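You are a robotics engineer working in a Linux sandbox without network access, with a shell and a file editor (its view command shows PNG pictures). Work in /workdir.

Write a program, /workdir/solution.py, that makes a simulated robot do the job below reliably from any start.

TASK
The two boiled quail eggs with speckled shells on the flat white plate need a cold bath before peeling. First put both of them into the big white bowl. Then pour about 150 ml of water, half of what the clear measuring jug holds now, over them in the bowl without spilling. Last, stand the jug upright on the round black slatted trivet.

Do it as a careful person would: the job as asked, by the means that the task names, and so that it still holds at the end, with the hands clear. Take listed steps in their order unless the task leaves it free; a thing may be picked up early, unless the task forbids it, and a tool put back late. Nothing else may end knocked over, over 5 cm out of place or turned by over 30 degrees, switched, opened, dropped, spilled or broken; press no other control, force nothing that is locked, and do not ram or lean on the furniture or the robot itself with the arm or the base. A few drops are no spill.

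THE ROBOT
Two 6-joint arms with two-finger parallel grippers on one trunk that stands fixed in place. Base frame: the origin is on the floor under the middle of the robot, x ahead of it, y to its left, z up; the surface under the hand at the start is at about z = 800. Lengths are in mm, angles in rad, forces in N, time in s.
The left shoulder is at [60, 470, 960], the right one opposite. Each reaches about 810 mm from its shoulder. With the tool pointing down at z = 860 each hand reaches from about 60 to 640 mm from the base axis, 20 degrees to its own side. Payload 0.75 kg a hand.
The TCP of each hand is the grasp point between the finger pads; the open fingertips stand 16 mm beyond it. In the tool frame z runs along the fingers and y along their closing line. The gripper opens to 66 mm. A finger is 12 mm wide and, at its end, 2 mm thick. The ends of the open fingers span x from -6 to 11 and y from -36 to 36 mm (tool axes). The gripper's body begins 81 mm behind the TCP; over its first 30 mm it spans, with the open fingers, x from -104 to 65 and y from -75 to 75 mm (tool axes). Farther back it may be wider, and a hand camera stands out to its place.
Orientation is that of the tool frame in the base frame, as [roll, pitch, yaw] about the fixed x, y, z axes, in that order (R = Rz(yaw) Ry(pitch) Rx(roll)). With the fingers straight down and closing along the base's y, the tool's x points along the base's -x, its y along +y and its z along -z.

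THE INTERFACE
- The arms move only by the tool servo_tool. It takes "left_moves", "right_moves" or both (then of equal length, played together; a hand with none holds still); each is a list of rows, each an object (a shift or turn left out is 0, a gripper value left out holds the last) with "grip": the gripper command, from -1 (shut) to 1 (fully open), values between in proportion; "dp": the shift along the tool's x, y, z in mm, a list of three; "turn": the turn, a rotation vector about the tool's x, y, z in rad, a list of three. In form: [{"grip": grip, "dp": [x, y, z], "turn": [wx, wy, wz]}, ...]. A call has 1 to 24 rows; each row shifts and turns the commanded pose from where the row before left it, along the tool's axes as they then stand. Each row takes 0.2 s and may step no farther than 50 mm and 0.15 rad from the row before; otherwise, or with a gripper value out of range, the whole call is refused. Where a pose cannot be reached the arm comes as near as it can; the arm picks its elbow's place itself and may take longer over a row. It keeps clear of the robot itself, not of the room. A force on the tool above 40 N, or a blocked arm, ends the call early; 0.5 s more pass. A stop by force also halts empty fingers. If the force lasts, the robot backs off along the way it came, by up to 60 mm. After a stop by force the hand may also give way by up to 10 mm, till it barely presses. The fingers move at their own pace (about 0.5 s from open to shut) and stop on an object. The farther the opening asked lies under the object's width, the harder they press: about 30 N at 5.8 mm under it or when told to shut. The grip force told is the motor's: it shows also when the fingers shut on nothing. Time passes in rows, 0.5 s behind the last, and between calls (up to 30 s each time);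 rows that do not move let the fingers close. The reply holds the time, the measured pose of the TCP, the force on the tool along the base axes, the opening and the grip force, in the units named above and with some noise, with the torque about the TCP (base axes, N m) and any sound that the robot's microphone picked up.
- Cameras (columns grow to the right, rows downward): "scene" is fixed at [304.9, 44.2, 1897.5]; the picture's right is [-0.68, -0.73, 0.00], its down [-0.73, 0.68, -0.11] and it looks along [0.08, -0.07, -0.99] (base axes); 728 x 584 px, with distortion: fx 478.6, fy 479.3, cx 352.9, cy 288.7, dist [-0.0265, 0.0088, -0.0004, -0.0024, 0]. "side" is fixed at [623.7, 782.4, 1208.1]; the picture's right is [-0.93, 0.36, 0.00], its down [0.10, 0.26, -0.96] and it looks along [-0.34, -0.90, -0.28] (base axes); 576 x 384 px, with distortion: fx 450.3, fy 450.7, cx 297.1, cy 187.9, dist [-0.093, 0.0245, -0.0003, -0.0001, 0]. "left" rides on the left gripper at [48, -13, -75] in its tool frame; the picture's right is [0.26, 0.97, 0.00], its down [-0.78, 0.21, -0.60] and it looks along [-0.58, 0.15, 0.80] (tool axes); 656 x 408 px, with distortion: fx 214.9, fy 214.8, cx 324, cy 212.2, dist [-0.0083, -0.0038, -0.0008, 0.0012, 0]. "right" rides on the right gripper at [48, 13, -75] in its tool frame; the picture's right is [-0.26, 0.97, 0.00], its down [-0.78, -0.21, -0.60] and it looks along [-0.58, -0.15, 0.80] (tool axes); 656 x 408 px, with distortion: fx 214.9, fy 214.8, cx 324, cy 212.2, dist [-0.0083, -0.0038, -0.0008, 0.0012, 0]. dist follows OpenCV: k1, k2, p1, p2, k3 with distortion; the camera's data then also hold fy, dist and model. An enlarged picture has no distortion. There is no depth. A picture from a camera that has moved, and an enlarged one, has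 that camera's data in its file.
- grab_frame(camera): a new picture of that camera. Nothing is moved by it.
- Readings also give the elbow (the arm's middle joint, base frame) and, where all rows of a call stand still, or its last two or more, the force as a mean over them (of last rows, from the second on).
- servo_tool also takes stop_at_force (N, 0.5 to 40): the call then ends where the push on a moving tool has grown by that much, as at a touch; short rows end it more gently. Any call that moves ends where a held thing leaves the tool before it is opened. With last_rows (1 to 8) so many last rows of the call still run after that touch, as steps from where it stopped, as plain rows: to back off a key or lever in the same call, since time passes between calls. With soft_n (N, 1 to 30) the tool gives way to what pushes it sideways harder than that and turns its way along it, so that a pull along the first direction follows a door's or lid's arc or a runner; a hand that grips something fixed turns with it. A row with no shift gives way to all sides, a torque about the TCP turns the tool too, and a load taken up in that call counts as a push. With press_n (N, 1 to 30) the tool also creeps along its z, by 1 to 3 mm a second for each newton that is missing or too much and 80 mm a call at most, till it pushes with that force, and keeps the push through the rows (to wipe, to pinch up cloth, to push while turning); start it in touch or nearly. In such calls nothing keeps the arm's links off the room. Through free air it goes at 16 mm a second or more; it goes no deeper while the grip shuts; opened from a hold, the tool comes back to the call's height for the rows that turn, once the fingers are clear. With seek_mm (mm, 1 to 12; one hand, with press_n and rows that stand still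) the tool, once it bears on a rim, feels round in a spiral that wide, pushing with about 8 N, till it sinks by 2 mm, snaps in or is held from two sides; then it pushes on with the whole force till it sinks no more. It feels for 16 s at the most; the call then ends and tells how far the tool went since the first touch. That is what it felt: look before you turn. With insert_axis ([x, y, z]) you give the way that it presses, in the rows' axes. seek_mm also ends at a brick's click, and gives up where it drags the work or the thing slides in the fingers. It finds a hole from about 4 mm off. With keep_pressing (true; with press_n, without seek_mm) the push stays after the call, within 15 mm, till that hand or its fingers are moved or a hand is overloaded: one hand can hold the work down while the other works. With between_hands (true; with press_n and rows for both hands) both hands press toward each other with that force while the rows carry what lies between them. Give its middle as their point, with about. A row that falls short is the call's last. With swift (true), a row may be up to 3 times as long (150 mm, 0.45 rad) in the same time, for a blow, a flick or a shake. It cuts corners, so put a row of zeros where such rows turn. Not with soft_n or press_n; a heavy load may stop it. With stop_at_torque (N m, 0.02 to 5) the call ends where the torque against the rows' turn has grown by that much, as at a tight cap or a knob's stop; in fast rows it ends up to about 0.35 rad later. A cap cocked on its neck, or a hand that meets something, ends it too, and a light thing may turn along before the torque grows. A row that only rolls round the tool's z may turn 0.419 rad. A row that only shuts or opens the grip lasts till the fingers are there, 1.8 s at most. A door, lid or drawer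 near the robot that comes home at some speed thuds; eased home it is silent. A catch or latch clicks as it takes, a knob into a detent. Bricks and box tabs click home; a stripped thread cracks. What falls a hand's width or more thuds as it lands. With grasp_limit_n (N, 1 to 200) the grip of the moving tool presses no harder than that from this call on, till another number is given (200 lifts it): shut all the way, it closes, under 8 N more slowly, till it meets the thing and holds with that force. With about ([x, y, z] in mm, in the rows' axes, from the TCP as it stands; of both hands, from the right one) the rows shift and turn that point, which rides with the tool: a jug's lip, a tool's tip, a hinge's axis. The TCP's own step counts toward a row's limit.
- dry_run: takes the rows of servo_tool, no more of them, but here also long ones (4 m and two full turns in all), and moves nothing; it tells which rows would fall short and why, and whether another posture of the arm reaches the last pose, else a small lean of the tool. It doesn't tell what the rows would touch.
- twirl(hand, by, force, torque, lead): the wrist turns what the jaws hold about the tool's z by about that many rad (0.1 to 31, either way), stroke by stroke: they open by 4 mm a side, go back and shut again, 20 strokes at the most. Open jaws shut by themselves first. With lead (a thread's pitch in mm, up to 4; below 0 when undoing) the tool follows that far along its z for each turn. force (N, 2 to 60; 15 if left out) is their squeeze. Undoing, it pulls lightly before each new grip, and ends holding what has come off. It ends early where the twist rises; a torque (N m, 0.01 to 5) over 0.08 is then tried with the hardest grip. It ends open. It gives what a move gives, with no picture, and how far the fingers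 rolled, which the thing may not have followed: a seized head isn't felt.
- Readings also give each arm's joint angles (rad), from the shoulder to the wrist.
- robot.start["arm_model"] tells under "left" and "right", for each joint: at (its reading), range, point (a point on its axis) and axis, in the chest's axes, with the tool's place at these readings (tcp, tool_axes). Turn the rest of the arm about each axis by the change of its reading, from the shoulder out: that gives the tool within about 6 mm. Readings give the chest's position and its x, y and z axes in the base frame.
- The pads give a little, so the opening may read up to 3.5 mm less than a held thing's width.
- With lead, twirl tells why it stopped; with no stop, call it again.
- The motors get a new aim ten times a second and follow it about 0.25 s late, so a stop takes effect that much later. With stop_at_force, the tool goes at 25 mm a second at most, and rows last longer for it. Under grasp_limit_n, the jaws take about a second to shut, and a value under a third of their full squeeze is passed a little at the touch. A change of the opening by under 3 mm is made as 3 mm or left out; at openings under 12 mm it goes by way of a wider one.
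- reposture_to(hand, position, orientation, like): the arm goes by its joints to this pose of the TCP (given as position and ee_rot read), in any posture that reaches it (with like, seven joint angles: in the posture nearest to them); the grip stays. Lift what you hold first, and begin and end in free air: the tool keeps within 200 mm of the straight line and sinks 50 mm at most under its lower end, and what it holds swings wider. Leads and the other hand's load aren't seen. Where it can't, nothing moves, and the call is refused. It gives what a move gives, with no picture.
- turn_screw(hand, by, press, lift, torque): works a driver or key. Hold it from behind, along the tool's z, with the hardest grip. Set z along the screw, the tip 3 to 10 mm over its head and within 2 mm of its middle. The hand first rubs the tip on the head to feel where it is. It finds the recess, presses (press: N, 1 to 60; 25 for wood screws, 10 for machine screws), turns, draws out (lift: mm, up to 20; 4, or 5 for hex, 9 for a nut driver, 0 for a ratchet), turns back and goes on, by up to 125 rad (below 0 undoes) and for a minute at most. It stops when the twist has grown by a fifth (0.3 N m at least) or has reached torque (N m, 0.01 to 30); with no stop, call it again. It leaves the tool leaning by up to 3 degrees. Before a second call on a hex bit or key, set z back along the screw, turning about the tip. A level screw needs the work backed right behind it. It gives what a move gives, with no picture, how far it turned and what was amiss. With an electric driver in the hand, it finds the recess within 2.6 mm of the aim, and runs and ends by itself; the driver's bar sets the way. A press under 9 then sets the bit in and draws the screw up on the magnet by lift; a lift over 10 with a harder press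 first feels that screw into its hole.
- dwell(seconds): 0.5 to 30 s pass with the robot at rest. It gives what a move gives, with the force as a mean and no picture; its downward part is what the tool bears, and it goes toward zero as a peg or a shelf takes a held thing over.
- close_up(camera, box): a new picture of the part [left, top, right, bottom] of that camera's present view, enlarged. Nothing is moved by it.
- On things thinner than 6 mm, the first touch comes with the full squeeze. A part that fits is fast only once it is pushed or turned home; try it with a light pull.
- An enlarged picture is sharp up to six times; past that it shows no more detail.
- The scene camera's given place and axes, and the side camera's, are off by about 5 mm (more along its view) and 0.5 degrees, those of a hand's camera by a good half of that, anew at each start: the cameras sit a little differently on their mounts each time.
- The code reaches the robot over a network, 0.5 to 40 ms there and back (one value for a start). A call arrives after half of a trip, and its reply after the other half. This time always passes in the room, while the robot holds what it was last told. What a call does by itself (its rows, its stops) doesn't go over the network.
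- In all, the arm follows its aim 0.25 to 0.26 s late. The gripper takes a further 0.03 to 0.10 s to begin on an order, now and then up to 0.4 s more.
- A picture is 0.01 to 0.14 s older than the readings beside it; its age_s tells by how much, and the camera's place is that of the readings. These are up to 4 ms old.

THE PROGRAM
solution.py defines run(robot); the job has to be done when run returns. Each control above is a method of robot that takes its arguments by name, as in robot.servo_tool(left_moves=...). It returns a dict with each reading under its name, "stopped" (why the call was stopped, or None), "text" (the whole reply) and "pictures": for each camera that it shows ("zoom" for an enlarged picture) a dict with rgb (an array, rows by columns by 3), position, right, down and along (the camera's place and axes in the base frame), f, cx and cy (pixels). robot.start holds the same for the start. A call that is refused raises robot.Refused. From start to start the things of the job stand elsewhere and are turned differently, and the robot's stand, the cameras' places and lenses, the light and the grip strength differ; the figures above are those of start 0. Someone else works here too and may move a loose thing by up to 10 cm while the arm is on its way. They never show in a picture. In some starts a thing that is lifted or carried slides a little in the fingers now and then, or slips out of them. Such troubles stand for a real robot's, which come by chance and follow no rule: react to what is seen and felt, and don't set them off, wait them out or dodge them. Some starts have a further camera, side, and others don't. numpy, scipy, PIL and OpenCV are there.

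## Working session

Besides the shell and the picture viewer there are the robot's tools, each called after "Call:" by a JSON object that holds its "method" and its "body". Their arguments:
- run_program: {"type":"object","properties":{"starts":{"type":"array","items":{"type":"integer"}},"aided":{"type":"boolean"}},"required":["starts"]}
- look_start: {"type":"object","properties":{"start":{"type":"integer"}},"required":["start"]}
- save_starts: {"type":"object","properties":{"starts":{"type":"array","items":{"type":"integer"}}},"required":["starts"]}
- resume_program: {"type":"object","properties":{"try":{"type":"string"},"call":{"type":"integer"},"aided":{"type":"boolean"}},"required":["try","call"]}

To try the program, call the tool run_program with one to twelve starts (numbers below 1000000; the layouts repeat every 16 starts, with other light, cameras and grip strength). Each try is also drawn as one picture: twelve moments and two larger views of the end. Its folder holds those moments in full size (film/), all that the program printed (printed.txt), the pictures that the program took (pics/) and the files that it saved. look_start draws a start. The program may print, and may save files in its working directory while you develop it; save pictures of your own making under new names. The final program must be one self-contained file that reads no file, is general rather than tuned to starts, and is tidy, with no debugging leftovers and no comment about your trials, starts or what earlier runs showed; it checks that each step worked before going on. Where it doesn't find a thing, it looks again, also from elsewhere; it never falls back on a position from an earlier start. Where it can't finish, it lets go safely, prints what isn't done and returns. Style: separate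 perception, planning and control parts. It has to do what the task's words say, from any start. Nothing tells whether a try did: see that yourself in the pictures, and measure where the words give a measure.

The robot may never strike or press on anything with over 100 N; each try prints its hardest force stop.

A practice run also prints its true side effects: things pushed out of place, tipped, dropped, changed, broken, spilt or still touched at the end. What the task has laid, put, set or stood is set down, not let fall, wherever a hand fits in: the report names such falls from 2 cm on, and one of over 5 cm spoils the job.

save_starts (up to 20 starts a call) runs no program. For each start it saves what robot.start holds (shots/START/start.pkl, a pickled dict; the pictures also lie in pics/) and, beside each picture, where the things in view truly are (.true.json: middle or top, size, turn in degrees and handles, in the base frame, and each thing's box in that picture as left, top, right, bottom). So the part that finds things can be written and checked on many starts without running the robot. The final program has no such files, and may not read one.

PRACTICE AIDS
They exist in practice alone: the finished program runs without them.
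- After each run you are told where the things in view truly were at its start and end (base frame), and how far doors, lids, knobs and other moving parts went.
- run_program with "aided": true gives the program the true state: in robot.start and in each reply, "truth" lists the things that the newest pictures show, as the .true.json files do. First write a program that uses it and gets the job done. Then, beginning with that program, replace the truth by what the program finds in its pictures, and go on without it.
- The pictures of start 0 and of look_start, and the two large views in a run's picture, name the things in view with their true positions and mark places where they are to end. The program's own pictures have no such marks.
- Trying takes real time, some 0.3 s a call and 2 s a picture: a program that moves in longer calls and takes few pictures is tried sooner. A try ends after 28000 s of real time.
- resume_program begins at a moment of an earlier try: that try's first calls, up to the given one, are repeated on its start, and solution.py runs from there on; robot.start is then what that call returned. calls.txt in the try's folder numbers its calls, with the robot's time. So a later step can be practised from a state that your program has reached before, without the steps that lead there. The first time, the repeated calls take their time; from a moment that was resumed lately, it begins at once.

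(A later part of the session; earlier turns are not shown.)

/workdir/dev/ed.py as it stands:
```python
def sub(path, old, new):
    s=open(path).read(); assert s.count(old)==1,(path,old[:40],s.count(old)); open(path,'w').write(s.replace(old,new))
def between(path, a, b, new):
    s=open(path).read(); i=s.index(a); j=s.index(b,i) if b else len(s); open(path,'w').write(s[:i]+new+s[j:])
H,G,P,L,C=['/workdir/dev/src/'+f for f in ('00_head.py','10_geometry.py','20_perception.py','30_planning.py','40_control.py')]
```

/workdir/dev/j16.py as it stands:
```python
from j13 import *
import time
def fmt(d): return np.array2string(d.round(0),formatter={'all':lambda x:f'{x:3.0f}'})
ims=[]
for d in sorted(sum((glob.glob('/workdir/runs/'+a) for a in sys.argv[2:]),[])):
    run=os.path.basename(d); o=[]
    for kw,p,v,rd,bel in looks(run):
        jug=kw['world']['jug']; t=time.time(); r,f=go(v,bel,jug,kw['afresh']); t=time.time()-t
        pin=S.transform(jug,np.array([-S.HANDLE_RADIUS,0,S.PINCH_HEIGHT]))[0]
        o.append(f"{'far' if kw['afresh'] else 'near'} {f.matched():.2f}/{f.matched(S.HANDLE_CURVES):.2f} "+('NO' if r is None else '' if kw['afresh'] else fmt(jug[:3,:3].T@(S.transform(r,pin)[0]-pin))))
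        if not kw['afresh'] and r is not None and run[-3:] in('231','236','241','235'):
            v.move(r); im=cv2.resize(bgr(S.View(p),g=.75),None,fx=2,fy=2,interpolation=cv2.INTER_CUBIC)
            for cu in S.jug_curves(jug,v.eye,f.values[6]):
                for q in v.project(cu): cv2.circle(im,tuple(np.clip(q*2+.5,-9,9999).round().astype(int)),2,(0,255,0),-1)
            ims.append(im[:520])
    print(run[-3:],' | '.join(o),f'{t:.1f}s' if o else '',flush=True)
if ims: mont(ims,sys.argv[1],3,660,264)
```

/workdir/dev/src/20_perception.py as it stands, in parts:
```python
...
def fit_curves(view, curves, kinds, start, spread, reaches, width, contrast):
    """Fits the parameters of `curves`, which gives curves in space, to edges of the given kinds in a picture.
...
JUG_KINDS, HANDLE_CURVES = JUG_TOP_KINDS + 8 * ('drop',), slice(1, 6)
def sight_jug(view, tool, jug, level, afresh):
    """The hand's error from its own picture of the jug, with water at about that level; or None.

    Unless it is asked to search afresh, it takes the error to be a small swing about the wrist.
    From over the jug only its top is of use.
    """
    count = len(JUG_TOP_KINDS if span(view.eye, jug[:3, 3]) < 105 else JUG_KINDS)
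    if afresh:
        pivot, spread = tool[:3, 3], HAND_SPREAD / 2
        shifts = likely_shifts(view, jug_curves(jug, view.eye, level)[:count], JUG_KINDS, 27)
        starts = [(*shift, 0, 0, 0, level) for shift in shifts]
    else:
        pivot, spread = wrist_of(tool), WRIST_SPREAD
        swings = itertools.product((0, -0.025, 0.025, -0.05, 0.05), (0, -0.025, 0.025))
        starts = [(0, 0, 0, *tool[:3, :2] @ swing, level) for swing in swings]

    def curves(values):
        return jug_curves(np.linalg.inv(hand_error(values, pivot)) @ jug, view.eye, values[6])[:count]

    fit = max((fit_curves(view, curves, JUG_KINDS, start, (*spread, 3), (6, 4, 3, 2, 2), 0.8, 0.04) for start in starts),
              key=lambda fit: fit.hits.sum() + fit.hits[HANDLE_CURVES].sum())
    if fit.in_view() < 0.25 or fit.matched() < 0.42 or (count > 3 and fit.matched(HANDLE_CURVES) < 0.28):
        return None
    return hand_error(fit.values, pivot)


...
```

```bash
cd /workdir/dev && sed -n 420,660p src/40_control.py
```

```text
    def put_egg(self, arm, low):
        """Carries the egg to a dish, makes sure of where that is, and lays the egg in it."""
        if not self.find_dish(arm, low):
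            raise Trouble('the dish is not under the hand')
        if not arm.holds_egg():
            raise Trouble('the egg has slipped out')
        rim, _ = self.world.dish_near(low[:3, 3])
        arm.reach(over(low, rim[2] + 45), 15, stages=2)
        if self.bowl_has_moved():
            raise Trouble('the bowl has been moved')
        self.lay_egg(arm, low)

    def put_egg_back(self, arm):
        self.find_dish(arm, arm.taken_at)
        self.lay_egg(arm, arm.taken_at)

    def lay_egg(self, arm, low):
        arm.reach(shifted(low, 20 * UP), 12, stages=3)
        arm.reach(shifted(low, 2 * UP), 6, stages=2, tries=2)
        arm.open_to(EGG_RELEASE)
        arm.rise_to(EGG_CARRY_HEIGHT)

    # The jug

    def planner(self):
        """A planner that asks less of the shoulders for each time that an arm has stalled with the jug."""
        strength = SHOULDER_STRENGTH - 0.6 * sum(arm.stalls for arm in self.arms.values())
        return JugPlanner(self.world, self.overhead.view.eye, strength)

    def move_jug(self):
        step = self.planner().plan(self.needs_water())[1]
        if step is None:
            raise Trouble('the jug cannot be reached or brought to its place', tries=2)
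        if isinstance(step, Turn):
            self.turn_jug(step)
        else:
            self.use_jug(step)

    def turn_jug(self, turn):
        """Pinches the rim and turns the jug where it stands."""
        arm, pinch = self.arms[turn.hand], turn.way[0]
        arm.grasp = None
        arm.open_to(turn.OPENING)
        with self.attempt(arm, pinch):
            arm.travel(turn.above, self.world)
            self.see_jug(arm, afresh=True)
            try:
                arm.reach(shifted(pinch, 38 * UP), tries=2)
                arm.reach(pinch, 8, stages=2, tries=2)
                arm.close(15)
                arm.follow(eased(turn.way, 6, 0.06))
            finally:
                arm.open_to(turn.OPENING)
                arm.rise_to(turn.above[2, 3])

    def use_jug(self, leg):
        """Takes the jug, pours if the plan says so, and stands it down again."""
        arm = self.arms[leg.grasp.hand]
        with self.attempt(arm, self.world.jug @ leg.grasp.in_jug()):
            self.take_jug(arm, leg.grasp)
            self.lift_jug(arm)
        for _ in range(4):
            try:
                if leg.heading is not None:
                    self.pour(arm, leg.heading)
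                return self.stand_jug(arm, leg)
            except Trouble as trouble:
                if not arm.holds_handle():
                    raise
                self.note(trouble)
                self.hold_upright(arm)
                self.follow_up()
                leg = self.planner().plan_on(arm.grasp, arm.pose, self.needs_water())[1]
                if leg is None:
                    raise Trouble('the jug has to be taken in another way') from trouble

    def see_jug(self, arm, afresh):
        motion = sight_jug(arm.camera.look(), arm.pose, self.world.jug, self.level, afresh)
        if motion is None:
            raise Trouble('the jug is not to be seen where it was')
        arm.correct(motion)
        if np.linalg.norm(arm.error[:3]) > 36:
            raise Trouble('the jug has been moved')

    def take_jug(self, arm, grasp):
        """Pinches the handle; fingers that shut too far have only its edge, and go in deeper."""
        above, ready, pinch = grasp.approach(self.world.jug)
        arm.grasp = grasp
        arm.open_to(grasp.OPENING)
        arm.travel(grasp.viewpoint(self.world), self.world)
        self.see_jug(arm, afresh=True)
        arm.reach(above, 25)
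        try:
            for _ in range(3):
                arm.reach(ready, 20, tries=2)
                self.see_jug(arm, afresh=False)
                if abs(arm.miss(ready)[:3] @ ready[:3, 1]) < 4:
                    break
            arm.reach(pinch, 8, stages=3, tries=2)
            arm.close(200)
            if arm.holds_handle() and arm.opening < HANDLE_THICKNESS - 0.2:
                arm.open_to(grasp.OPENING)
                arm.reach(shifted(pinch, 6 * pinch[:3, 2]), 4, tries=2)
                arm.close(200)
            if not arm.holds_handle():
                raise Trouble('the handle is not in the fingers')
        except Trouble:
            self.let_go(arm, self.world.jug)
            raise

    def lift_jug(self, arm):
        jug = self.world.jug
        arm.lag = np.array([0, 0, 12.0, 0, 0, 0])
        arm.reach(lifted(arm.grasp, jug, jug[2, 3] + 35), 6)
        if not arm.holds_handle():
            self.let_go(arm, arm.jug)
            raise Trouble('the jug has slipped out')
        self.glide(arm, [arm.pose, lifted(arm.grasp, jug)], 10)

    def let_go(self, arm, jug):
        ready = arm.grasp.approach(jug)[1]
        arm.open_to(arm.grasp.OPENING)
        arm.lag = np.array([0, 0, 6.0, 0, 0, 0])
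        arm.reach(ready, 10, stages=2)
        arm.reach(shifted(ready, 50 * UP), 25)

    def hold_upright(self, arm):
        arm.rise(lifted(arm.grasp, pose(arm.jug[:3, 3], rot('z', bearing(arm.jug[:3, 0])))), 12)

    def carry_jug(self, arm, goal):
        self.glide(arm, carry_way(self.world, arm.grasp, arm.pose, goal)[1] or swing(arm.hand, arm.pose, goal), 16)

    def glide(self, arm, way, step):
        """Takes the jug along a way without a jerk."""
        arm.follow(eased(way, step, 0.07))
        arm.take_up(way[-1])
        if not arm.holds_handle():
            raise Trouble('the jug has slipped out')

    def pour(self, arm, heading):
        """Tips the jug by small steps until the bowl shows the wanted amount."""
        def tipped(start, end):
            tilts = np.linspace(start, end, int(abs(end - start) / 0.05) + 2)[1:]
            return [pouring_pose(self.world.bowl, heading, tilt) @ arm.grasp.in_jug(SAG) for tilt in tilts]

        self.carry_jug(arm, tipped(0, 0)[-1])
        self.measure_water()
        self.see_held_rim(arm)
        tilt, first = 0.0, DRY_TILT + self.poured / POURED_PER_RAD
        try:
            for goal in np.linspace(0, first, 4)[1:]:
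                way, tilt = tipped(tilt, goal), goal
                arm.follow(way)
                arm.take_up(way[-1])
            for _ in range(60):
                before = self.poured
                self.measure_water()
                missing, rise = self.wanted - self.poured, self.poured - before
                if missing < 4:
                    break
                if tilt > (STEEPEST_TILT if self.poured else self.blind_tilt):
                    self.blind_tilt = min(tilt + 0.05, STEEPEST_TILT)
                    raise Trouble('the bowl is not seen to fill')
                if missing > 3 * rise:
                    step = np.clip(0.3 * missing / POURED_PER_RAD, 0.008, 0.025)
                    way, tilt = tipped(tilt, tilt + step), tilt + step
                    arm.follow(way)
                arm.wait(1.8)
        finally:
            arm.lag[2] += 6
            arm.follow(tipped(tilt, 0))
        arm.take_up(tipped(0, 0)[-1])
        self.measure_water()
        if self.needs_water():
            raise Trouble('there is too little water in the bowl')

    def see_held_rim(self, arm):
        """Corrects the hand by where the overhead camera sees the rim of the jug in it."""
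        rim = transform(arm.jug, JUG_HEIGHT * UP)[0]
        clearness, seen = find_rim(self.overhead.zoom(rim, 115), rim, 40)
        if clearness > 0.18 and span(seen, rim) < 40:
            arm.error[:3] += seen - rim

    def see_held_foot(self, arm):
        """Corrects the hand by the water in the jug, which shows where the foot is even if the jug hangs askew."""
        water = transform(arm.jug, self.level * UP)[0]
        clearness, seen = find_water(self.overhead.zoom(water, 115), water, self.level, 45)
        if clearness > 0.4 and span(seen, water) < 50:
            arm.error[:3] += seen - water
        else:
            self.see_held_rim(arm)

    def stand_jug(self, arm, leg):
        """Carries the jug to its rest, makes sure that nothing has been moved there, and sets it down."""
        rest = leg.rest
        if self.follow_up():
            raise Trouble('something has been moved')
        self.carry_jug(arm, lifted(arm.grasp, rest, leg.height))
        arm.reach(lifted(arm.grasp, rest, rest[2, 3] + 45), 12, stages=2)
        if self.follow_up():
            raise Trouble('something has been moved')
        self.see_held_foot(arm)
        self.lower_jug(arm, rest)

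    def put_jug_back(self, arm):
        if span(arm.tcp, arm.taken_at[:3, 3]) > 30:
            self.hold_upright(arm)
            self.carry_jug(arm, lifted(arm.grasp, self.world.jug))
        self.lower_jug(arm, self.world.jug)

    def lower_jug(self, arm, rest):
        """Lowers the jug by small steps until the hand no longer follows, and lets go."""
        def gap():
            return arm.jug[2, 3] - rest[2, 3]

        sinking_lag = np.clip(arm.lag[2], -6.0, 0.0)
        if gap() > 32:
            arm.reach(lifted(arm.grasp, rest, rest[2, 3] + 32), 8, tries=3)
        arm.lag[2] = sinking_lag
        for height in np.arange(min(gap(), 32) - 4, -44, -4):
            goal = lifted(arm.grasp, rest, rest[2, 3] + height)
            arm.follow([goal], 2)
            if arm.miss(goal)[2] < -8 - max(0.0, gap() - 10):
                self.world.jug = rest
                return self.let_go(arm, arm.jug)
        raise Trouble('the jug has found nothing to stand on')


def run(robot):
    job = Job(robot)
    job.do()
    if job.undone():
        print(f'Not done: {"; ".join(job.undone())}.')
    else:
        print(f'Done, with about {job.poured:.0f} of {job.content:.0f} ml in the bowl.')
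```

```bash
cd /workdir/dev && cat src/30_planning.py
```

```text
# ---------------------------------------------------------------------------------------------
# Planning
# ---------------------------------------------------------------------------------------------

def joints_for(hand, poses):
    """Joint angles for each pose, elbow up and wrist bent forward; out of reach the arm is straight."""
    wrist = wrist_of(poses) - SHOULDERS[hand]
    reach = np.linalg.norm(wrist, axis=-1)

    def corner(a, b, opposite):
        return np.arccos(np.clip((a * a + b * b - opposite * opposite) / (2 * a * b), -1, 1))

    waist = bearing(wrist)
    shoulder = np.arccos(wrist[..., 2] / reach) - corner(UPPER_ARM, reach, FOREARM) - ELBOW_BEND
    elbow = np.pi - corner(UPPER_ARM, FOREARM, reach) + ELBOW_BEND
    forearm = rot('z', waist) @ rot('y', shoulder + elbow - np.pi / 2)
    m = np.swapaxes(forearm, -1, -2) @ poses[..., :3, :3] @ rot('y', -np.pi / 2)
    return np.stack([waist, shoulder, elbow, np.arctan2(m[..., 1, 0], -m[..., 2, 0]),
                     np.arccos(np.clip(m[..., 0, 0], -1, 1)), np.arctan2(m[..., 0, 1], m[..., 0, 2])], -1)


def within_reach(hand, frame, reach=FULL_REACH):
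    """The pose, drawn toward the shoulder if the wrist would be farther from it than `reach`."""
    wrist = wrist_of(frame) - SHOULDERS[hand]
    return shifted(frame, wrist * min(0.0, reach / np.linalg.norm(wrist) - 1))


def elbow_for(hand, joints):
    lean = joints[..., 1:2] + ELBOW_BEND
    return SHOULDERS[hand] + UPPER_ARM * (np.sin(lean) * direction(joints[..., 0]) + np.cos(lean) * UP)


def pose_for(hand, joints):
    forearm = rot('z', joints[0]) @ rot('y', joints[1] + joints[2] - np.pi / 2)
    axes = forearm @ rot('x', joints[3]) @ rot('y', joints[4]) @ rot('x', joints[5]) @ rot('y', np.pi / 2)
    return pose(elbow_for(hand, joints) + FOREARM * forearm[:, 0] + HAND_LENGTH * axes[:, 2], axes)


def arm_balls(hand, poses):
    """Centres and radii of balls that cover the wrist, the forearm and the upper arm."""
    wrist, elbow = wrist_of(poses), elbow_for(hand, joints_for(hand, poses))
    chains = [(poses[:, :3, 3] - 125 * poses[:, :3, 2], wrist, 3), (wrist, elbow, 7), (elbow, SHOULDERS[hand], 6)]
    centres = np.stack([a + t * (b - a) for a, b, n in chains for t in np.arange(n) / n], 1)
    return centres, np.full(centres.shape[1], 34.0)


def hand_points(hand, opening):
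    """Points on the gripper's surface in the tool frame."""
    side = 1 if hand == 'right' else -1
    grid = itertools.product
    rail = [*grid((-20, 0, 20), np.linspace(-75, 75, 9), [-81]), *grid((-32, 32), np.linspace(-75, 75, 9), (-92, -104))]
    camera = [(x, 13 * side + y, z) for x, z in ((44, -84), (58, -71), (66, -84), (52, -96)) for y in (-12, 12)]
    mount = [(x, y, z) for x, z in ((-97, -100), (-104, -124), (-78, -108), (-58, -116), (-64, -142))
             for y in (-22, 0, 22)]
    return np.vstack([finger_points(opening, -1), finger_points(opening, 1), rail, camera, mount])


def jug_points():
    """Points on the jug's surface in its own frame."""
    rings = [circle(h * UP, np.interp(h, [0, JUG_HEIGHT], [JUG_BASE_RADIUS, JUG_RADIUS]), 16)
             for h in np.linspace(0, JUG_HEIGHT, 6)]
    handle = list(itertools.product([-HANDLE_RADIUS - 5], (-11, 11), (35, 60, 85, 110, 130)))
    return np.vstack([*rings, handle, LIP])


@dataclass
class Solid:
    """A thing that is round or square as seen from above, with its outline as (distance from the axis, height)."""
    axis: np.ndarray
    profile: list
    square: bool = False


def post(axis, radius, top, square=False):
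    return Solid(axis, [(0, top), (radius, top), (radius + 1, COUNTER)], square)


def obstacles(world, with_jug=True):
    things = [Solid(world.bowl, BOWL_PROFILE), Solid(world.plate, PLATE_PROFILE)]
    things += [post(cup, CUP_RADIUS + 1, CUP_RIM + 2) for cup in world.cups]
    if world.bowl is not None and world.plate is not None:
        things += [post(world.middle + place, half, top, square=True) for place, half, top in FITTINGS]
    if with_jug and world.jug is not None:
        foot, top = world.jug[:3, 3], world.jug[2, 3] + JUG_HEIGHT
        things += [post(foot, JUG_RADIUS + SPOUT_LENGTH, top), post(foot - 82 * world.jug[:3, 0], 22, top - 8)]
    return [thing for thing in things if thing.axis is not None]


def gap_to(points, things):
    """For each point, the distance to the nearest of the things; below zero inside one."""
    gap = np.full(points.shape[:-1], np.inf)
    for thing in things:
        corners = np.array(thing.profile, float)
        radius = abs(points - thing.axis)[..., :2].max(-1) if thing.square else span(points, thing.axis)
        near = (radius < corners[-1, 0] + 80) & (points[..., 2] < corners[:, 1].max() + 80)
        flat = np.stack([radius[near], points[..., 2][near]], -1)[:, None]
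        start, edge = corners[:-1], np.diff(corners, axis=0)
        along = np.clip(((flat - start) * edge).sum(-1) / (edge * edge).sum(-1), 0, 1)
        distance = np.linalg.norm(flat - start - along[..., None] * edge, axis=-1).min(-1)
        inside = flat[:, 0, 1] < np.interp(flat[:, 0, 0], *corners.T, right=-np.inf)
        gap[near] = np.minimum(gap[near], np.where(inside, -distance, distance))
    return gap


def clearance(hand, poses, carried, things):
    """The least distance of the arm, and of points `carried` in its tool frame, from the things and the robot."""
    points = transform(poses, carried)
    balls, radii = arm_balls(hand, poses)
    stand = np.maximum(points[..., 0] - STAND_FRONT, points[..., 2] - STAND_TOP)
    bases = [post(shoulder, 85, 1010) for shoulder in SHOULDERS.values()]
    bases.append(post(park_pose(OTHER_HAND[hand])[:3, 3], 125, 1400))
    upper_arm = np.linalg.norm(points[:, :, None] - balls[:, None, -6:], axis=-1) - 45
    return min(gaps.min() for gaps in (gap_to(points, things + bases), gap_to(balls, things) - radii, stand, upper_arm))


def strain(hand, poses):
    """0 for a way on which the arm is at ease, more near its limits, infinite past them."""
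    poses = np.asarray(poses)
    joints = joints_for(hand, poses)
    reach = np.linalg.norm(wrist_of(poses) - SHOULDERS[hand], axis=-1)
    margins = [(592 - reach.max()) / 40, (1.17 - joints[:, 1].max()) / 0.1, (2.95 - joints[:, 2].max()) / 0.25,
               (joints[:, 4].min() - 0.2) / 0.3, (2.12 - joints[:, 4].max()) / 0.15,
               (2.95 - abs(joints[:, [3, 5]]).max()) / 0.3, (2.4 - abs(joints[:, 0]).max()) / 0.3]
    if len(poses) > 1 and abs(np.diff(joints, axis=0)).max() > 1.5:
        return np.inf
    return sum(shortfall(margin) for margin in margins)


def overload(hand, poses, payload, weight, strength):
    """Cost of raising the shoulder, along a way, against more than its strength; `payload` is in the tool frame."""
    poses = np.asarray(poses)
    joints = joints_for(hand, poses)
    places = (elbow_for(hand, joints), wrist_of(poses), poses[:, :3, 3], transform(poses, payload)[:, 0])
    levers = [((place - SHOULDERS[hand]) * direction(joints[:, 0])).sum(-1) / 1000 for place in places]
    excess = np.maximum(np.dot((*ARM_WEIGHTS, weight), levers) - strength, 0)
    return 30 * np.maximum(-np.diff(joints[:, 1]), 0) @ excess[1:]


def shortfall(margin):
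    return np.inf if margin < 0 else (1 - min(margin, 1)) ** 2


def way_cost(hand, poses, carried, things, least=6.0):
    cost = strain(hand, poses)
    if np.isfinite(cost):
        cost += 2 * shortfall((clearance(hand, np.asarray(poses), carried, things) - least) / 22)
    return cost


def cheapest(options):
    """The (cost, choice) pairs that can be done, the best first."""
    return sorted((option for option in options if np.isfinite(option[0])), key=lambda option: option[0])


def park_pose(hand):
    """Folded back out of the overhead camera's way; the hand's camera has the robot's stand behind the fingers."""
    side = 1 if hand == 'right' else -1
    return pose(at_height(SHOULDERS[hand] + 290 * direction(1.66 * side), 1130), pointing_down(2.86 * side))


def lookout_poses(hand):
    """Poses from which a hand's camera overlooks its side of the counter."""
    headings = np.array([0.3, 0.75, 1.2]) * (1 if hand == 'right' else -1)
    return [pose(at_height(SHOULDERS[hand] + 380 * direction(heading), 1100), pointing_down(heading, 0.1))
            for heading in headings]


def joint_way(hand, start, goal, carried, things):
    """Poses of an even move of all joints, arched upward as far as the things below need; or None."""
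    first, last = joints_for(hand, np.array([start, goal]))
    least = min(25, clearance(hand, np.array([start, goal]), carried, things) - 1)
    count = int(max(abs(last - first) / (0.07, 0.07, 0.07, 0.12, 0.1, 0.12))) + 3
    for arch in (0.0, 0.15, 0.3, 0.5):
        poses = [pose_for(hand, first + t * (last - first) - np.sin(np.pi * t) * arch * np.eye(6)[1])
                 for t in np.linspace(0, 1, count)[1:]]
        if clearance(hand, np.array(poses), carried, things) >= least:
            return poses
    return None


EGG_IN_TOOL = np.array([2.0, 0.0, 8.5])
EGG_OPENING, EGG_RELEASE, EGG_SQUEEZE = 44.0, 38.0, 5.0
EGG_CARRY_HEIGHT = 950.0


def egg_pose(centre, heading, pitch, spin=0.0):
    axes = pointing_down(heading, pitch) @ rot('z', spin)
    return pose(centre - axes @ EGG_IN_TOOL, axes)


def over(frame, height):
    return shifted(frame, (height - frame[2, 3]) * UP)


def look_from(hand, low, rim, height=115.0):
    """The pose, above `low` or nearer to a dish, from which the hand's camera takes in the dish's rim."""
    place = at_height(nearer_to(low[:3, 3], rim, 50), max(EGG_CARRY_HEIGHT, rim[2] + height))
    return within_reach(hand, pose(place, low[:3, :3]), EASY_REACH + 8)


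def egg_way_cost(world, hand, low, opening, others):
    """Cost of going straight down to a pose at which the fingertips are just above what an egg lies on."""
    if not np.isfinite(strain(hand, [low])):
        return np.inf
    high = within_reach(hand, over(low, EGG_CARRY_HEIGHT), EASY_REACH)
    poses, points = np.array([high, *line(high, low, 40)]), hand_points(hand, opening)
    tips = points[:, 2] > -1
    cost = way_cost(hand, poses, points[~tips], obstacles(world), least=7)
    gap = gap_to(transform(low, points[tips]), obstacles(world)).min()
    nearest = gap_to(transform(low, points), [post(egg.centre, 16, egg.centre[2] + 12) for egg in others]).min()
    return cost + 2 * shortfall((gap + 6) / 10) + 2 * shortfall((nearest + 3) / 14)


def egg_pick_options(world, hand, egg):
    """Ways to pinch an egg across its width, as (heading, pitch)."""
    others = [other for other in world.eggs if other is not egg]
    options = []
    for flip, skew, pitch in itertools.product((0, np.pi), (0, -0.3, 0.3, -0.6, 0.6), (0, -0.25, 0.25, 0.38, 0.5)):
        heading = egg.yaw + flip + skew
        low = egg_pose(egg.centre, heading, pitch)
        cost = egg_way_cost(world, hand, low, EGG_OPENING, others) + 0.6 * world.doubt(hand, low)
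        options.append((cost + 3 * skew ** 2 + 2 * abs(pitch), (heading, pitch)))
    return cheapest(options)


def egg_place_options(world, hand):
    """Poses at which a held egg lies on the bowl's floor, beside the middle and clear of an egg already there.

    A bowl at the edge of the reach calls for a finer search, with the hand spun and the egg just above the floor.
    """
    others = [egg for egg in world.eggs if world.in_bowl(egg)]
    middle = at_height(world.bowl, BOWL_FLOOR + EGG_WIDTH / 2)
    outward = bearing(middle - SHOULDERS[hand])

    def option(side, radius, turn, pitch, spin, gap):
        spot = middle + radius * direction(outward + side) + gap * UP
        low = egg_pose(spot, outward + turn, pitch, spin)
        cost = 2 * shortfall((min((span(spot, egg.centre) for egg in others), default=np.inf) - 28) / 16)
        cost += egg_way_cost(world, hand, low, EGG_RELEASE, others) if np.isfinite(cost) else 0
        return cost + 0.3 * abs(turn) + pitch + 0.2 * abs(np.cos(side)) + 0.3 * abs(spin) + gap / 10, low

    plain = itertools.product(angles(8), [23], (0, -0.5, 0.5), (0, 0.25, 0.45, 0.6), [0], [0])
    fine = itertools.product(angles(12), (20, 32), [0], (0.15, 0.25, 0.35, 0.45, 0.55), (0, -0.7, 0.7), (0, 7))
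    options = cheapest(itertools.starmap(option, plain))
    return options if options and options[0][0] < 1.5 else cheapest([*options, *itertools.starmap(option, fine)])


def relay_spots(world):
    """Where an egg can lie on the way, as (price, centre): on the plate or, if need be, on the counter beside it."""
    under = at_height(world.plate, COUNTER + EGG_WIDTH / 2)
    beside = [spot for gap in (48, 85) for spot in circle(under, PLATE_RADIUS + gap, 24)]
    return ([(0.0, spot) for spot in circle(at_height(world.plate, PLATE_FLOOR + EGG_WIDTH / 2), 42, 12)]
            + [(2.0, spot) for spot in beside if spot[0] < world.middle[0] + 60 and world.is_free(spot, 40)])


def egg_relay_options(world, hand):
    """Poses at which a hand can lay an egg down so that the other hand can take it to the bowl."""
    other = OTHER_HAND[hand]
    options = []
    for place_cost, _ in egg_place_options(world, other)[:1]:
        for price, spot in relay_spots(world):
            yaw = bearing(spot - SHOULDERS[other])
            for pick_cost, _ in egg_pick_options(world, other, Egg(spot, yaw))[:1]:
                for low in (egg_pose(spot, heading, 0.0) for heading in (yaw, yaw + np.pi)):
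                    cost = egg_way_cost(world, hand, low, EGG_RELEASE, world.eggs)
                    options.append((price + place_cost + pick_cost + cost, low))
    return cheapest(options)


@dataclass
class EggMove:
    """Which hand takes which egg how and, if it can't reach the bowl, where it leaves the egg for the other hand."""
    hand: str
    egg: Egg
    heading: float
    pitch: float
    relay: np.ndarray = None


def plan_egg(world, relay_price=2.5):
    """The easiest next move of an egg toward the bowl; or None."""
    picks = [(cost, EggMove(hand, egg, *pick)) for hand in SHOULDERS for egg in world.eggs if not world.in_bowl(egg)
             for cost, pick in egg_pick_options(world, hand, egg)[:1]]
    places = {hand: egg_place_options(world, hand)[:1] for hand in SHOULDERS}
    options = cheapest((cost + more, move) for cost, move in picks for more, _ in places[move.hand])
    if not options or options[0][0] > relay_price:
        for cost, move in picks:
            rest = replace(world, eggs=[egg for egg in world.eggs if egg is not move.egg])
            options += [(cost + more + relay_price, replace(move, relay=low))
                        for more, low in egg_relay_options(rest, move.hand)[:1]]
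    return cheapest(options)[0][1] if options else None


@dataclass(frozen=True)
class HandleGrasp:
    """A pinch across the thickness of the jug's handle, from one side and slantwise from above."""
    hand: str
    side: int
    pitch: float
    skew: float = 0.0
    flip: bool = True

    OPENING = 28.0

    def in_jug(self, sag=0.0):
        """The tool's pose in the jug's frame, when the jug has sagged by `sag` toward its spout."""
        axes = pointing_down(self.side * np.pi / 2 + self.skew, self.pitch) @ rot('z', np.pi * self.flip)
        return pose(np.array([-HANDLE_RADIUS, 0, PINCH_HEIGHT]) - 2 * axes[:, 2], rot('y', -sag) @ axes)

    def approach(self, jug):
        """The poses above the jug, at the start of the last stretch, and at the pinch."""
        pinch = jug @ self.in_jug()
        ready = shifted(pinch, -62 * pinch[:3, 2])
        return [shifted(ready, (50 if self.flip else 90) * UP), ready, pinch]

    def viewpoint(self, world):
        """Where to look at the jug from; a camera under the fingers draws back and looks down, if there is room."""
        above = self.approach(world.jug)[0]
        away = 55 * UP - 70 * direction(bearing(above[:3, 2]))
        for share, nod in () if self.flip else itertools.product((1.0, 0.6, 0.0), (0.25, 0.12)):
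            way = line(above, shifted(above, share * away) @ pose(axes=rot('y', nod)))
            if way_cost(self.hand, way, hand_points(self.hand, self.OPENING), obstacles(world)) < 1.5:
                return way[-1]
        return above

    def price(self):
        return abs(self.pitch - 0.98) * 3 + abs(self.skew) * 6

    def effort(self, poses, filling, strength):
        """Cost to the shoulder of taking the jug through the poses."""
        middle = transform(np.linalg.inv(self.in_jug(SAG)), 45 * UP)
        return overload(self.hand, poses, middle, JUG_WEIGHT[filling], strength)

    def load(self, sag):
        """Points of the gripper and of the jug in it, in the tool frame."""
        jug = transform(np.linalg.inv(self.in_jug(sag)), jug_points())
        return np.vstack([hand_points(self.hand, HANDLE_THICKNESS), jug])


SAG = 0.09
CARRY_HEIGHT = 935.0
DRY_TILT, STEEPEST_TILT, POURED_PER_RAD = 0.9, 1.36, 1000.0
HANDLE_GRASPS = [HandleGrasp(*choice) for choice in
                 itertools.product(SHOULDERS, (-1, 1), (0.87, 0.96, 1.08), (0.0, -0.12, 0.12), (False, True))]


def pouring_pose(target, heading, tilt):
    """The jug's pose at a tilt, with its lip just short of the target and its wall clear of the bowl's rim."""
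    slope = tilt + 0.14
    height = BOWL_RIM + 36 * np.cos(tilt) ** 0.5 + min(146 * np.cos(slope), 100 / np.tan(slope))
    axes = rot('z', heading) @ rot('y', tilt)
    return pose(at_height(target - 20 * direction(heading), height) - axes @ LIP, axes)


def swing(hand, start, goal, long_way=False):
    """Poses that carry a jug upright from `start` to `goal`; it rises early and sinks late."""
    shoulder = SHOULDERS[hand]
    a, b = wrist_of(start) - shoulder, wrist_of(goal) - shoulder
    waist = wrap(bearing(b) - bearing(a))
    change = goal[:3, :3] @ start[:3, :3].T
    spin = wrap(bearing(change[:, 0]) - waist)
    spin = waist + spin - long_way * np.sign(spin) * 2 * np.pi
    rest = rotation_vector(start[:3, :3].T @ rot('z', -spin) @ goal[:3, :3])
    count = int(max(np.linalg.norm(b - a) / 25, abs(spin) / 0.12)) + 2
    poses = []
    for t in np.linspace(0, 1, count):
        axes = rot('z', t * spin) @ start[:3, :3] @ rotation(t * rest)
        rise = t ** 4 if b[2] < a[2] else 1 - (1 - t) ** 4
        radius = (1 - t) * np.hypot(*a[:2]) + t * np.hypot(*b[:2])
        wrist = shoulder + radius * direction(bearing(a) + t * waist) + (a[2] + rise * (b[2] - a[2])) * UP
        poses.append(pose(wrist + HAND_LENGTH * axes[:, 2], axes))
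    return poses


def carry_way(world, grasp, start, goal):
    """The better way round for a held jug, as (cost, poses)."""
    things, load = obstacles(world, with_jug=False), grasp.load(SAG)
    for long_way in (False, True):
        poses = swing(grasp.hand, start, goal, long_way)
        cost = way_cost(grasp.hand, poses, load, things, least=10)
        if np.isfinite(cost):
            return 0.3 * cost + 0.01 * len(poses), poses
    return np.inf, None


def lifted(grasp, jug, height=CARRY_HEIGHT):
    return shifted(jug, (height - jug[2, 3]) * UP) @ grasp.in_jug(SAG)


def rest_cost(world, grasp, jug, height, taking):
    """Cost of taking the jug from a pose, or leaving it there, by way of a height straight above it."""
    above, ready, pinch = grasp.approach(jug)
    away = above if taking else shifted(ready, 40 * UP)
    empty = [away, *line(away, ready, 45), *line(ready, pinch, 20)]
    loaded = [pinch, *line(pinch, lifted(grasp, jug, height), 45)]
    if not np.isfinite(strain(grasp.hand, empty + loaded)):
        return np.inf
    things = obstacles(world, with_jug=False)
    return max(way_cost(grasp.hand, empty, hand_points(grasp.hand, grasp.OPENING), things),
               way_cost(grasp.hand, loaded, grasp.load(0), things))


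def pour_options(world, grasp, eye, strength):
    """Headings from which the jug can be tipped over the bowl while the water stays in view of `eye`."""
    things, load, held = obstacles(world, with_jug=False), grasp.load(SAG), grasp.in_jug(SAG)
    shore = circle(at_height(world.bowl, BOWL_FLOOR + 15), 70, 24)
    options = []
    for heading in angles(24):
        poses = np.array([pouring_pose(world.bowl, heading, tilt) @ held for tilt in np.linspace(0, 1.35, 10)])
        cost = way_cost(grasp.hand, poses, load, things, least=8)
        if np.isfinite(cost):
            balls, radii = arm_balls(grasp.hand, poses[-2:-1])
            gripper = transform(poses[-2], hand_points(grasp.hand, HANDLE_THICKNESS))
            seen = in_sight(eye, shore, np.vstack([balls[0], gripper]), np.r_[radii, np.full(len(gripper), 14.0)])
            cost += grasp.effort(poses, 'full', strength) + grasp.effort(poses[::-1], 'half', strength)
            options.append((cost + 3 * shortfall((seen.mean() - 0.35) / 0.55), heading))
    return cheapest(options)


def in_sight(eye, points, centres, radii):
    """Which of the points are not hidden from the eye by any of the balls."""
    rays = points - eye
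    rays /= np.linalg.norm(rays, axis=-1, keepdims=True)
    return (np.linalg.norm(np.cross((centres - eye)[None], rays[:, None]), axis=-1) > radii).all(1)


def trivet_options(world, grasp):
    """Poses on the trivet at which the jug can be left, each with the height to come in at."""
    inward = direction(bearing(SHOULDERS[grasp.hand] - world.trivet))
    options = []
    for yaw, offset in itertools.product(angles(36), (0.0, 16.0)):
        jug = pose(world.trivet + offset * inward, rot('z', yaw))
        if np.isfinite(strain(grasp.hand, [jug @ grasp.in_jug()])):
            for height, price in ((CARRY_HEIGHT, 0.0), (TRIVET_TOP + 55, 0.1)):
                options.append((rest_cost(world, grasp, jug, height, False) + price + offset / 25, (jug, height)))
    return cheapest(options)


def stopping_places(world):
    """Where the jug can be stood down on the way: where it is, and on the free counter between there and the bowl."""
    here = world.jug[:3, 3]
    turns = bearing(here - world.bowl) + np.array([-0.2, 0.0, 0.2])
    beside = at_height(world.bowl, COUNTER) + (BOWL_RADIUS + JUG_RADIUS + 28) * direction(turns)
    return [here] + [place for place in beside
                     if 30 < span(place, here) < 160 and place[0] < here[0] + 20 and world.is_free(place, JUG_RADIUS)]


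@dataclass
class Turn:
    """Turning the jug on the spot by a pinch across its rim: the tool's poses, and how the jug is left."""
    hand: str
    way: list
    rest: np.ndarray

    OPENING = 40.0

    @property
    def above(self):
        return shifted(self.way[0], 70 * UP)


def turn_options(world):
    """For each heading to which the jug can be turned without its handle meeting anything, the easiest turn."""
    things = obstacles(world, with_jug=False)
    pinches = [pose(axes=rot('z', place)) @ pose((JUG_RADIUS - 2, 0, JUG_HEIGHT - 8), rot('y', JUG_TAPER))
               @ pose(axes=pointing_down(side * np.pi / 2))
               for place, side in itertools.product((-2.1, -1.55, -1.0, 1.0, 1.55, 2.1), (-1, 1))]

    def option(jugs, hand, pinch):
        turn = Turn(hand, list(jugs @ pinch), jugs[-1])
        cost = way_cost(hand, [turn.above, *turn.way], hand_points(hand, Turn.OPENING), things)
        return cost + 0.03 * len(jugs) + 0.6 * world.doubt(hand, turn.way[0]), turn

    options = []
    for sense, count in itertools.product((-1, 1), range(6, 37, 3)):
        jugs = np.array([world.jug @ pose(axes=rot('z', sense * np.radians(5 * step))) for step in range(count + 1)])
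        gaps = gap_to(transform(jugs, jug_points()), things).min(1)
        if gaps.min() > min(gaps[0], 8) - 1:
            options += cheapest(option(jugs, hand, pinch) for hand in SHOULDERS for pinch in pinches)[:1]
    return cheapest(options)


@dataclass
class Leg:
    """One spell of holding the jug: how it is held, the heading to pour at (or None) and where it is left."""
    grasp: HandleGrasp
    heading: float
    rest: np.ndarray
    height: float


class JugPlanner:
    """Finds the way to pour and to bring the jug to the trivet.

    Where no one grasp serves for all of it, the jug is turned and stood down on the way for a new grasp.
    Where the handle is hard to get at, the jug is first turned on the spot.
    Each search gives (cost, step), and `full` tells whether the water is still to be poured.
    """
    NONE, STOP_PRICE, TURN_PRICE = (np.inf, None), 2.2, 5.5

    def __init__(self, world, eye, strength):
        self.world, self.strength = world, strength
        self.stops = [pose(place, rot('z', yaw)) for place in stopping_places(world) for yaw in angles(24)]
        self.pours = cache(lambda grasp: pour_options(world, grasp, eye, strength)[:8])
        self.trivet_rests = cache(lambda grasp: trivet_options(world, grasp))
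        self.after_stop = cache(lambda stop, full: self.take(self.stops[stop], full, self.to_trivet, 8.0)[0])

    def plan(self, full):
        """The next leg or turn for a jug that stands."""
        best = self.first_leg(self.world.jug, full, np.inf)
        if best[0] > self.TURN_PRICE + 1.5:
            for cost, turn in turn_options(self.world):
                cost += self.TURN_PRICE
                cost += self.first_leg(turn.rest, full, best[0] - cost)[0]
                best = min(best, (cost, turn), key=lambda found: found[0])
        return best

    def first_leg(self, jug, full, bound):
        return self.with_stop_if_need_be(self.take(jug, full, self.to_trivet, bound),
                                         lambda direct: self.take(jug, full, self.to_stop, min(bound, direct)))

    def plan_on(self, grasp, start, full):
        """The rest of the leg for a jug that is held."""
        return self.with_stop_if_need_be(self.to_trivet(grasp, start, full, np.inf),
                                         lambda direct: self.to_stop(grasp, start, full, direct))

    def with_stop_if_need_be(self, direct, search):
        return direct if direct[0] < self.STOP_PRICE + 1 else min(direct, search(direct[0]), key=lambda found: found[0])

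    def take(self, jug, full, onward, bound):
        best = self.NONE
        for cost, grasp in cheapest((rest_cost(self.world, grasp, jug, CARRY_HEIGHT, True) + grasp.price(), grasp)
                                    for grasp in HANDLE_GRASPS):
            pinch, top = jug @ grasp.in_jug(), lifted(grasp, jug)
            cost += self.effort(grasp, line(pinch, top), full) + 1.2 * self.world.doubt(grasp.hand, pinch)
            if cost < bound - 0.3:
                more, leg = onward(grasp, top, full, bound - cost)
                if cost + more < bound:
                    best, bound = (cost + more, leg), cost + more
        return best

    def to_trivet(self, grasp, start, full, bound):
        return self.route(grasp, start, full, full, self.trivet_rests(grasp), bound)

    def to_stop(self, grasp, start, full, bound):
        best = self.NONE
        costs = cheapest((rest_cost(self.world, grasp, stop, CARRY_HEIGHT, False) + self.STOP_PRICE
                          + span(stop[:3, 3], self.world.jug[:3, 3]) / 200, index)
                         for index, stop in enumerate(self.stops))
        for pour in (True, False) if full else (False,):
            if not pour or self.pours(grasp):
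                rests = cheapest((cost + self.after_stop(index, full and not pour), (self.stops[index], CARRY_HEIGHT))
                                 for cost, index in costs if cost < bound - 0.5)
                best = min(best, self.route(grasp, start, full, pour, rests, bound), key=lambda found: found[0])
                bound = min(bound, best[0])
        return best

    def route(self, grasp, start, full, pour, rests, bound):
        """The best way under `bound` from the tool pose `start`, by a pour if asked, to one of the rests."""
        best = self.NONE
        if not rests or rests[0][0] >= bound:
            return best
        for cost, heading in self.pours(grasp) if pour else [(0.0, None)]:
            via = start
            if pour and cost + rests[0][0] < bound:
                via = pouring_pose(self.world.bowl, heading, 0.0) @ grasp.in_jug(SAG)
                cost += self.carrying(grasp, start, via, full)
            for price, (rest, height) in rests[:30]:
                if cost + price >= bound - 0.2:
                    break
                total = cost + price + self.carrying(grasp, via, lifted(grasp, rest, height), full and not pour)
                if total < bound:
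                    best, bound = (total, Leg(grasp, heading, rest, height)), total
        return best

    def carrying(self, grasp, start, goal, full):
        cost, poses = carry_way(self.world, grasp, start, goal)
        return cost + self.effort(grasp, poses, full) if poses else cost

    def effort(self, grasp, poses, full):
        return grasp.effort(poses, 'full' if full else 'half', self.strength)
```

```bash
cd /workdir/dev && cat j13.py; sed -n 150,240p src/20_perception.py
```

```text
from v import *
import glob,os
def looks(run):
    "faithful replay of the hand's looks at the jug"
    L=log(run); last=L[0][2]; st=L[0][2]
    seat={h:np.linalg.inv(reading(st,h))@S.View(st['pictures'][h]).frame for h in S.SHOULDERS}; done={h:False for h in seat}
    for i,(n,kw,r) in enumerate(L):
        if 'left_position' in r: last=r
        if n=='grab_frame' and kw['camera'] in seat:
            h=kw['camera']
            if not done[h] and np.linalg.norm(reading(last,h)[:3,3]-S.park_pose(h)[:3,3])<30:
                v=S.View(r['pictures'][h]); v.place(seat[h]); m=S.sight_fingers(v,last[h+'_grip_width'])
                if m is not None: seat[h]=m@seat[h]; done[h]=True
        if n=='mark:jug':
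            h=kw['hand']; p=L[i+1][2]['pictures'][h]; rd=reading(last,h); bel=S.plus(rd,kw['error'])
            v=S.View(p); v.place(bel@seat[h])
            for s in (-1,1): v.hide(S.transform(bel,S.finger_points(last[h+'_grip_width'],s)[:-4]))
            yield kw,p,v,rd,bel
orig=S.fit_curves; fits=[]
def fc(*a,**k): f=orig(*a,**k); fits.append(f); return f
S.fit_curves=fc
def go(v,bel,jug,afresh):
    fits.clear(); r=S.sight_jug(v,bel,jug,44.5,afresh); f=max(fits,key=lambda f:f.hits.sum()+f.hits[S.HANDLE_CURVES].sum()); return r,f
if __name__=='__main__':
  for d in sorted(sum((glob.glob('/workdir/runs/'+a) for a in sys.argv[1:]),[])):
    run=os.path.basename(d)
    for kw,p,v,rd,bel in looks(run):
        if kw['afresh']: continue
        jug=kw['world']['jug']; o=[]
        pin=S.transform(jug,np.array([-S.HANDLE_RADIUS,0,S.PINCH_HEIGHT]))[0]
        for a in (False,True):
            r,f=go(v,bel,jug,a); mo=S.hand_error(f.values,bel[:3,3]); d_=jug[:3,:3].T@(S.transform(mo,pin)[0]-pin)
            o.append(f"{'ok' if r is not None else 'NO'} {f.matched():.2f}/{f.matched(S.HANDLE_CURVES):.2f} pinch {np.array2string(d_.round(0),formatter={'all':lambda x:f'{x:4.0f}'})} rot {np.degrees(np.linalg.norm(f.values[3:6])):.1f} lv {f.values[6]:.0f}")
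        print(run,'flip' if v.eye[2]>bel[2,3]+50 else '    ',' | '.join(o),flush=True)
    values: np.ndarray
    points: np.ndarray
    seen: np.ndarray
    hits: np.ndarray

    def in_view(self):
        return self.seen.sum() / self.points.sum()

    def matched(self, curves=slice(None)):
        return self.hits[curves].sum() / max(self.seen[curves].sum(), 1)


def fit_curves(view, curves, kinds, start, spread, reaches, width, contrast):
    """Fits the parameters of `curves`, which gives curves in space, to edges of the given kinds in a picture.

    `spread` is how far each parameter may stray; `reaches` (how far to look, pass by pass) and `width`
    (the blur of an edge) are in mm.
    """
    start, spread = np.array(start, float), np.array(spread, float)
    values, scale = start, view.pixels_per_mm(curves(start)[0].mean(0))
    width, tone = max(width * scale, 0.8), view.tone
    for reach in reaches:
        traces = [trace(tone, view.project(curve), reach * scale, width, kind)
                  for curve, kind in zip(curves(values), kinds)]
        found, normals, strength = (np.concatenate(part) for part in zip(*traces))
        good, slack = strength > contrast, max(reach * scale / 6, width / 2)

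        def misses(trial):
            return good * np.nan_to_num(((view.project(np.vstack(curves(trial))) - found) * normals).sum(1)) / slack

        def residuals(trial):
            miss = misses(trial)
            return np.r_[np.sign(miss) * np.sqrt(np.log1p(miss * miss)), (trial - start) / spread]

        values = least_squares(residuals, values, x_scale=spread, max_nfev=25).x
    points = np.array([len(part[0]) for part in traces])
    on_edge = good & (abs(misses(values)) < 2)
    seen, hits = np.add.reduceat([np.isfinite(strength), on_edge], np.cumsum(points) - points, 1, int)
    return Fit(values, points, seen, hits)


def find_white_disc(view, radius, height, near=None):
    """The middle of the rim of a white dish, or None."""
    centre, half = (WORK_MIDDLE, WORK_HALF) if near is None else (near, radius + 150)
    chart = Chart(view, view.tone, at_height(centre, height), half, 3.0)
    white = np.nanpercentile(chart.image, 98)
    score = chart.rings([radius - 6, radius + 6], brighter_inside(0.4))
    for ring in (0.55, 0.85):
        score += chart.rings([ring * radius], lambda tone: np.clip(tone - white + 0.45, -0.5, 0.1), 24)
    for _, point in chart.peaks(score, radius / 2, 2):
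        fit = fit_curves(view, lambda v: [circle(point + v, radius)], ['drop'],
                         (0, 0, 0), (20, 20, 6), (10, 5, 4), 2, 0.2)
        has_rim = fit.in_view() * fit.matched() > 0.4 and abs(fit.values[2]) < 30
        inside = sample(view.tone, view.project(circle(point, 0.8 * radius)))
        if has_rim and np.nanpercentile(inside, 65) > white - 0.4:
            return level_with(view, point + fit.values, height)
    return None


def level_with(view, point, height):
    """The point at that height which the camera sees in the same place."""
    return view.eye + (point - view.eye) * (height - view.eye[2]) / (point[2] - view.eye[2])


def find_cups(view):
    """The middles of the rims of the cups that stand about."""
    chart = Chart(view, np.log(view.rgb.max(2) + 10), at_height(WORK_MIDDLE, CUP_RIM), WORK_HALF, 2.5)
    score = chart.rings([CUP_RADIUS - 3, CUP_RADIUS + 6], brighter_inside(0.8))
    return [point for value, point in chart.peaks(score, 90, 4) if value > 0.55]


def slat_waves(chart):
    """The chart's fine detail times a wave of the slats' pitch, for each direction in turn."""
    filled = np.where(np.isnan(chart.image), np.nanmedian(chart.image), chart.image)
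    detail = np.clip(filled - blur(filled, 9 / chart.step), -0.2, 0.2)
    for way in direction(np.linspace(0, np.pi, 45, endpoint=False)):
        yield detail * np.exp(2j * np.pi * (chart.points @ way) / SLAT_PITCH)


def trivet_guesses(view):
    """Places with stripes of the trivet's pitch, the likeliest first."""
    chart = Chart(view, view.tone, at_height(WORK_MIDDLE, TRIVET_TOP), WORK_HALF, 3.0)
    score = np.max([np.hypot(blur(wave.real, 13), blur(wave.imag, 13)) for wave in slat_waves(chart)], axis=0)
    score[chart.points[..., 0] < STAND_FRONT + TRIVET_RADIUS] = 0
    return [point for value, point in chart.peaks(score, TRIVET_RADIUS, 3) if value > 0.012]


def fit_trivet(view, guess, reach=40):
    """The middle of the trivet's top from a close picture, by a ring with slats in it; or None."""
    def stands_out(ring, gap):
        return np.clip((ring - gap) / 0.3, -0.3, 1)
```

```bash
cd /workdir/dev && python - <<'E'
from ed import *
sub(P,"""    fit = max((fit_curves(view, curves, JUG_KINDS, start, (*spread, 3), (6, 4, 3, 2, 2), 0.8, 0.04) for start in starts),
              key=lambda fit: fit.hits.sum() + fit.hits[HANDLE_CURVES].sum())
""","""    fits = [fit_curves(view, curves, JUG_KINDS, start, (*spread, 3), (6, 4, 3, 2, 2), 0.8, 0.04) for start in starts]
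    fit = max(fits, key=lambda fit: fit.hits.sum() + fit.hits[HANDLE_CURVES].sum())
""")
E
time python j16.py m.png '036_*'
```

```text
221 far 0.65/0.48  | near 0.64/0.38 [ -1   2  -1] | far 0.67/0.72  | near 0.67/0.53 [  6   4  -4] 4.6s
228 far 0.79/0.69  | near 0.75/0.69 [  3  -3   5] 4.6s
230 far 0.74/0.61  | near 0.76/0.51 [ -1  -3  -0] 5.1s
231 far 0.74/0.73  | near 0.73/0.76 [-10  -9  -3] | far 0.80/0.39  | far 0.73/0.63  | near 0.71/0.56 [-13   3   1] | far 0.39/0.49 NO | near 0.61/0.45 [ -5   3 -12] | far 0.72/0.64  | near 0.70/0.53 [-13   3   0] | far 0.63/0.47  | near 0.43/0.61 [  2  -3  -2] | far 0.73/0.59  | near 0.67/0.53 [-12   3   1] 5.2s
232 far 0.72/0.57  | near 0.72/0.70 [ -4   1  -0] 4.9s
233 far 0.75/0.60  | near 0.74/0.65 [ -4  -2  -0] 4.6s
234 far 0.67/0.51  | near 0.61/0.46 [ -2   2   0] 4.5s
235 far 0.70/0.72  | near 0.66/0.62 [ 10   0   2] | far 0.68/0.67  | near 0.67/0.67 [ 11   1   2] | far 0.72/0.78  | near 0.68/0.69 [ 11   1   2] 5.1s
236 far 0.60/0.49  | near 0.62/0.59 [  4  -7  -1] | far 0.75/0.51  | near 0.49/0.52 [  4   2   5] | far 0.61/0.47  | near 0.71/0.63 [  4  -7  -1] 5.6s
238 far 0.61/0.60  | near 0.52/0.49 [  2  -0  -0] 5.2s
239 far 0.68/0.57  | near 0.58/0.66 [ -0   1   0] 5.1s
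241 far 0.74/0.73  | near 0.75/0.65 [ -1  -1   2] | far 0.71/0.65  | near 0.65/0.47 [ 15  -2   2] | far 0.72/0.67  | near 0.69/0.49 [ 16  -2   4] | far 0.70/0.64  | near 0.66/0.49 [ 15  -1   4] | far 0.75/0.40  | near 0.73/0.78 [  3  -2   1] 4.5s
real	2m54.970s
user	2m54.486s
sys	0m0.600s
```

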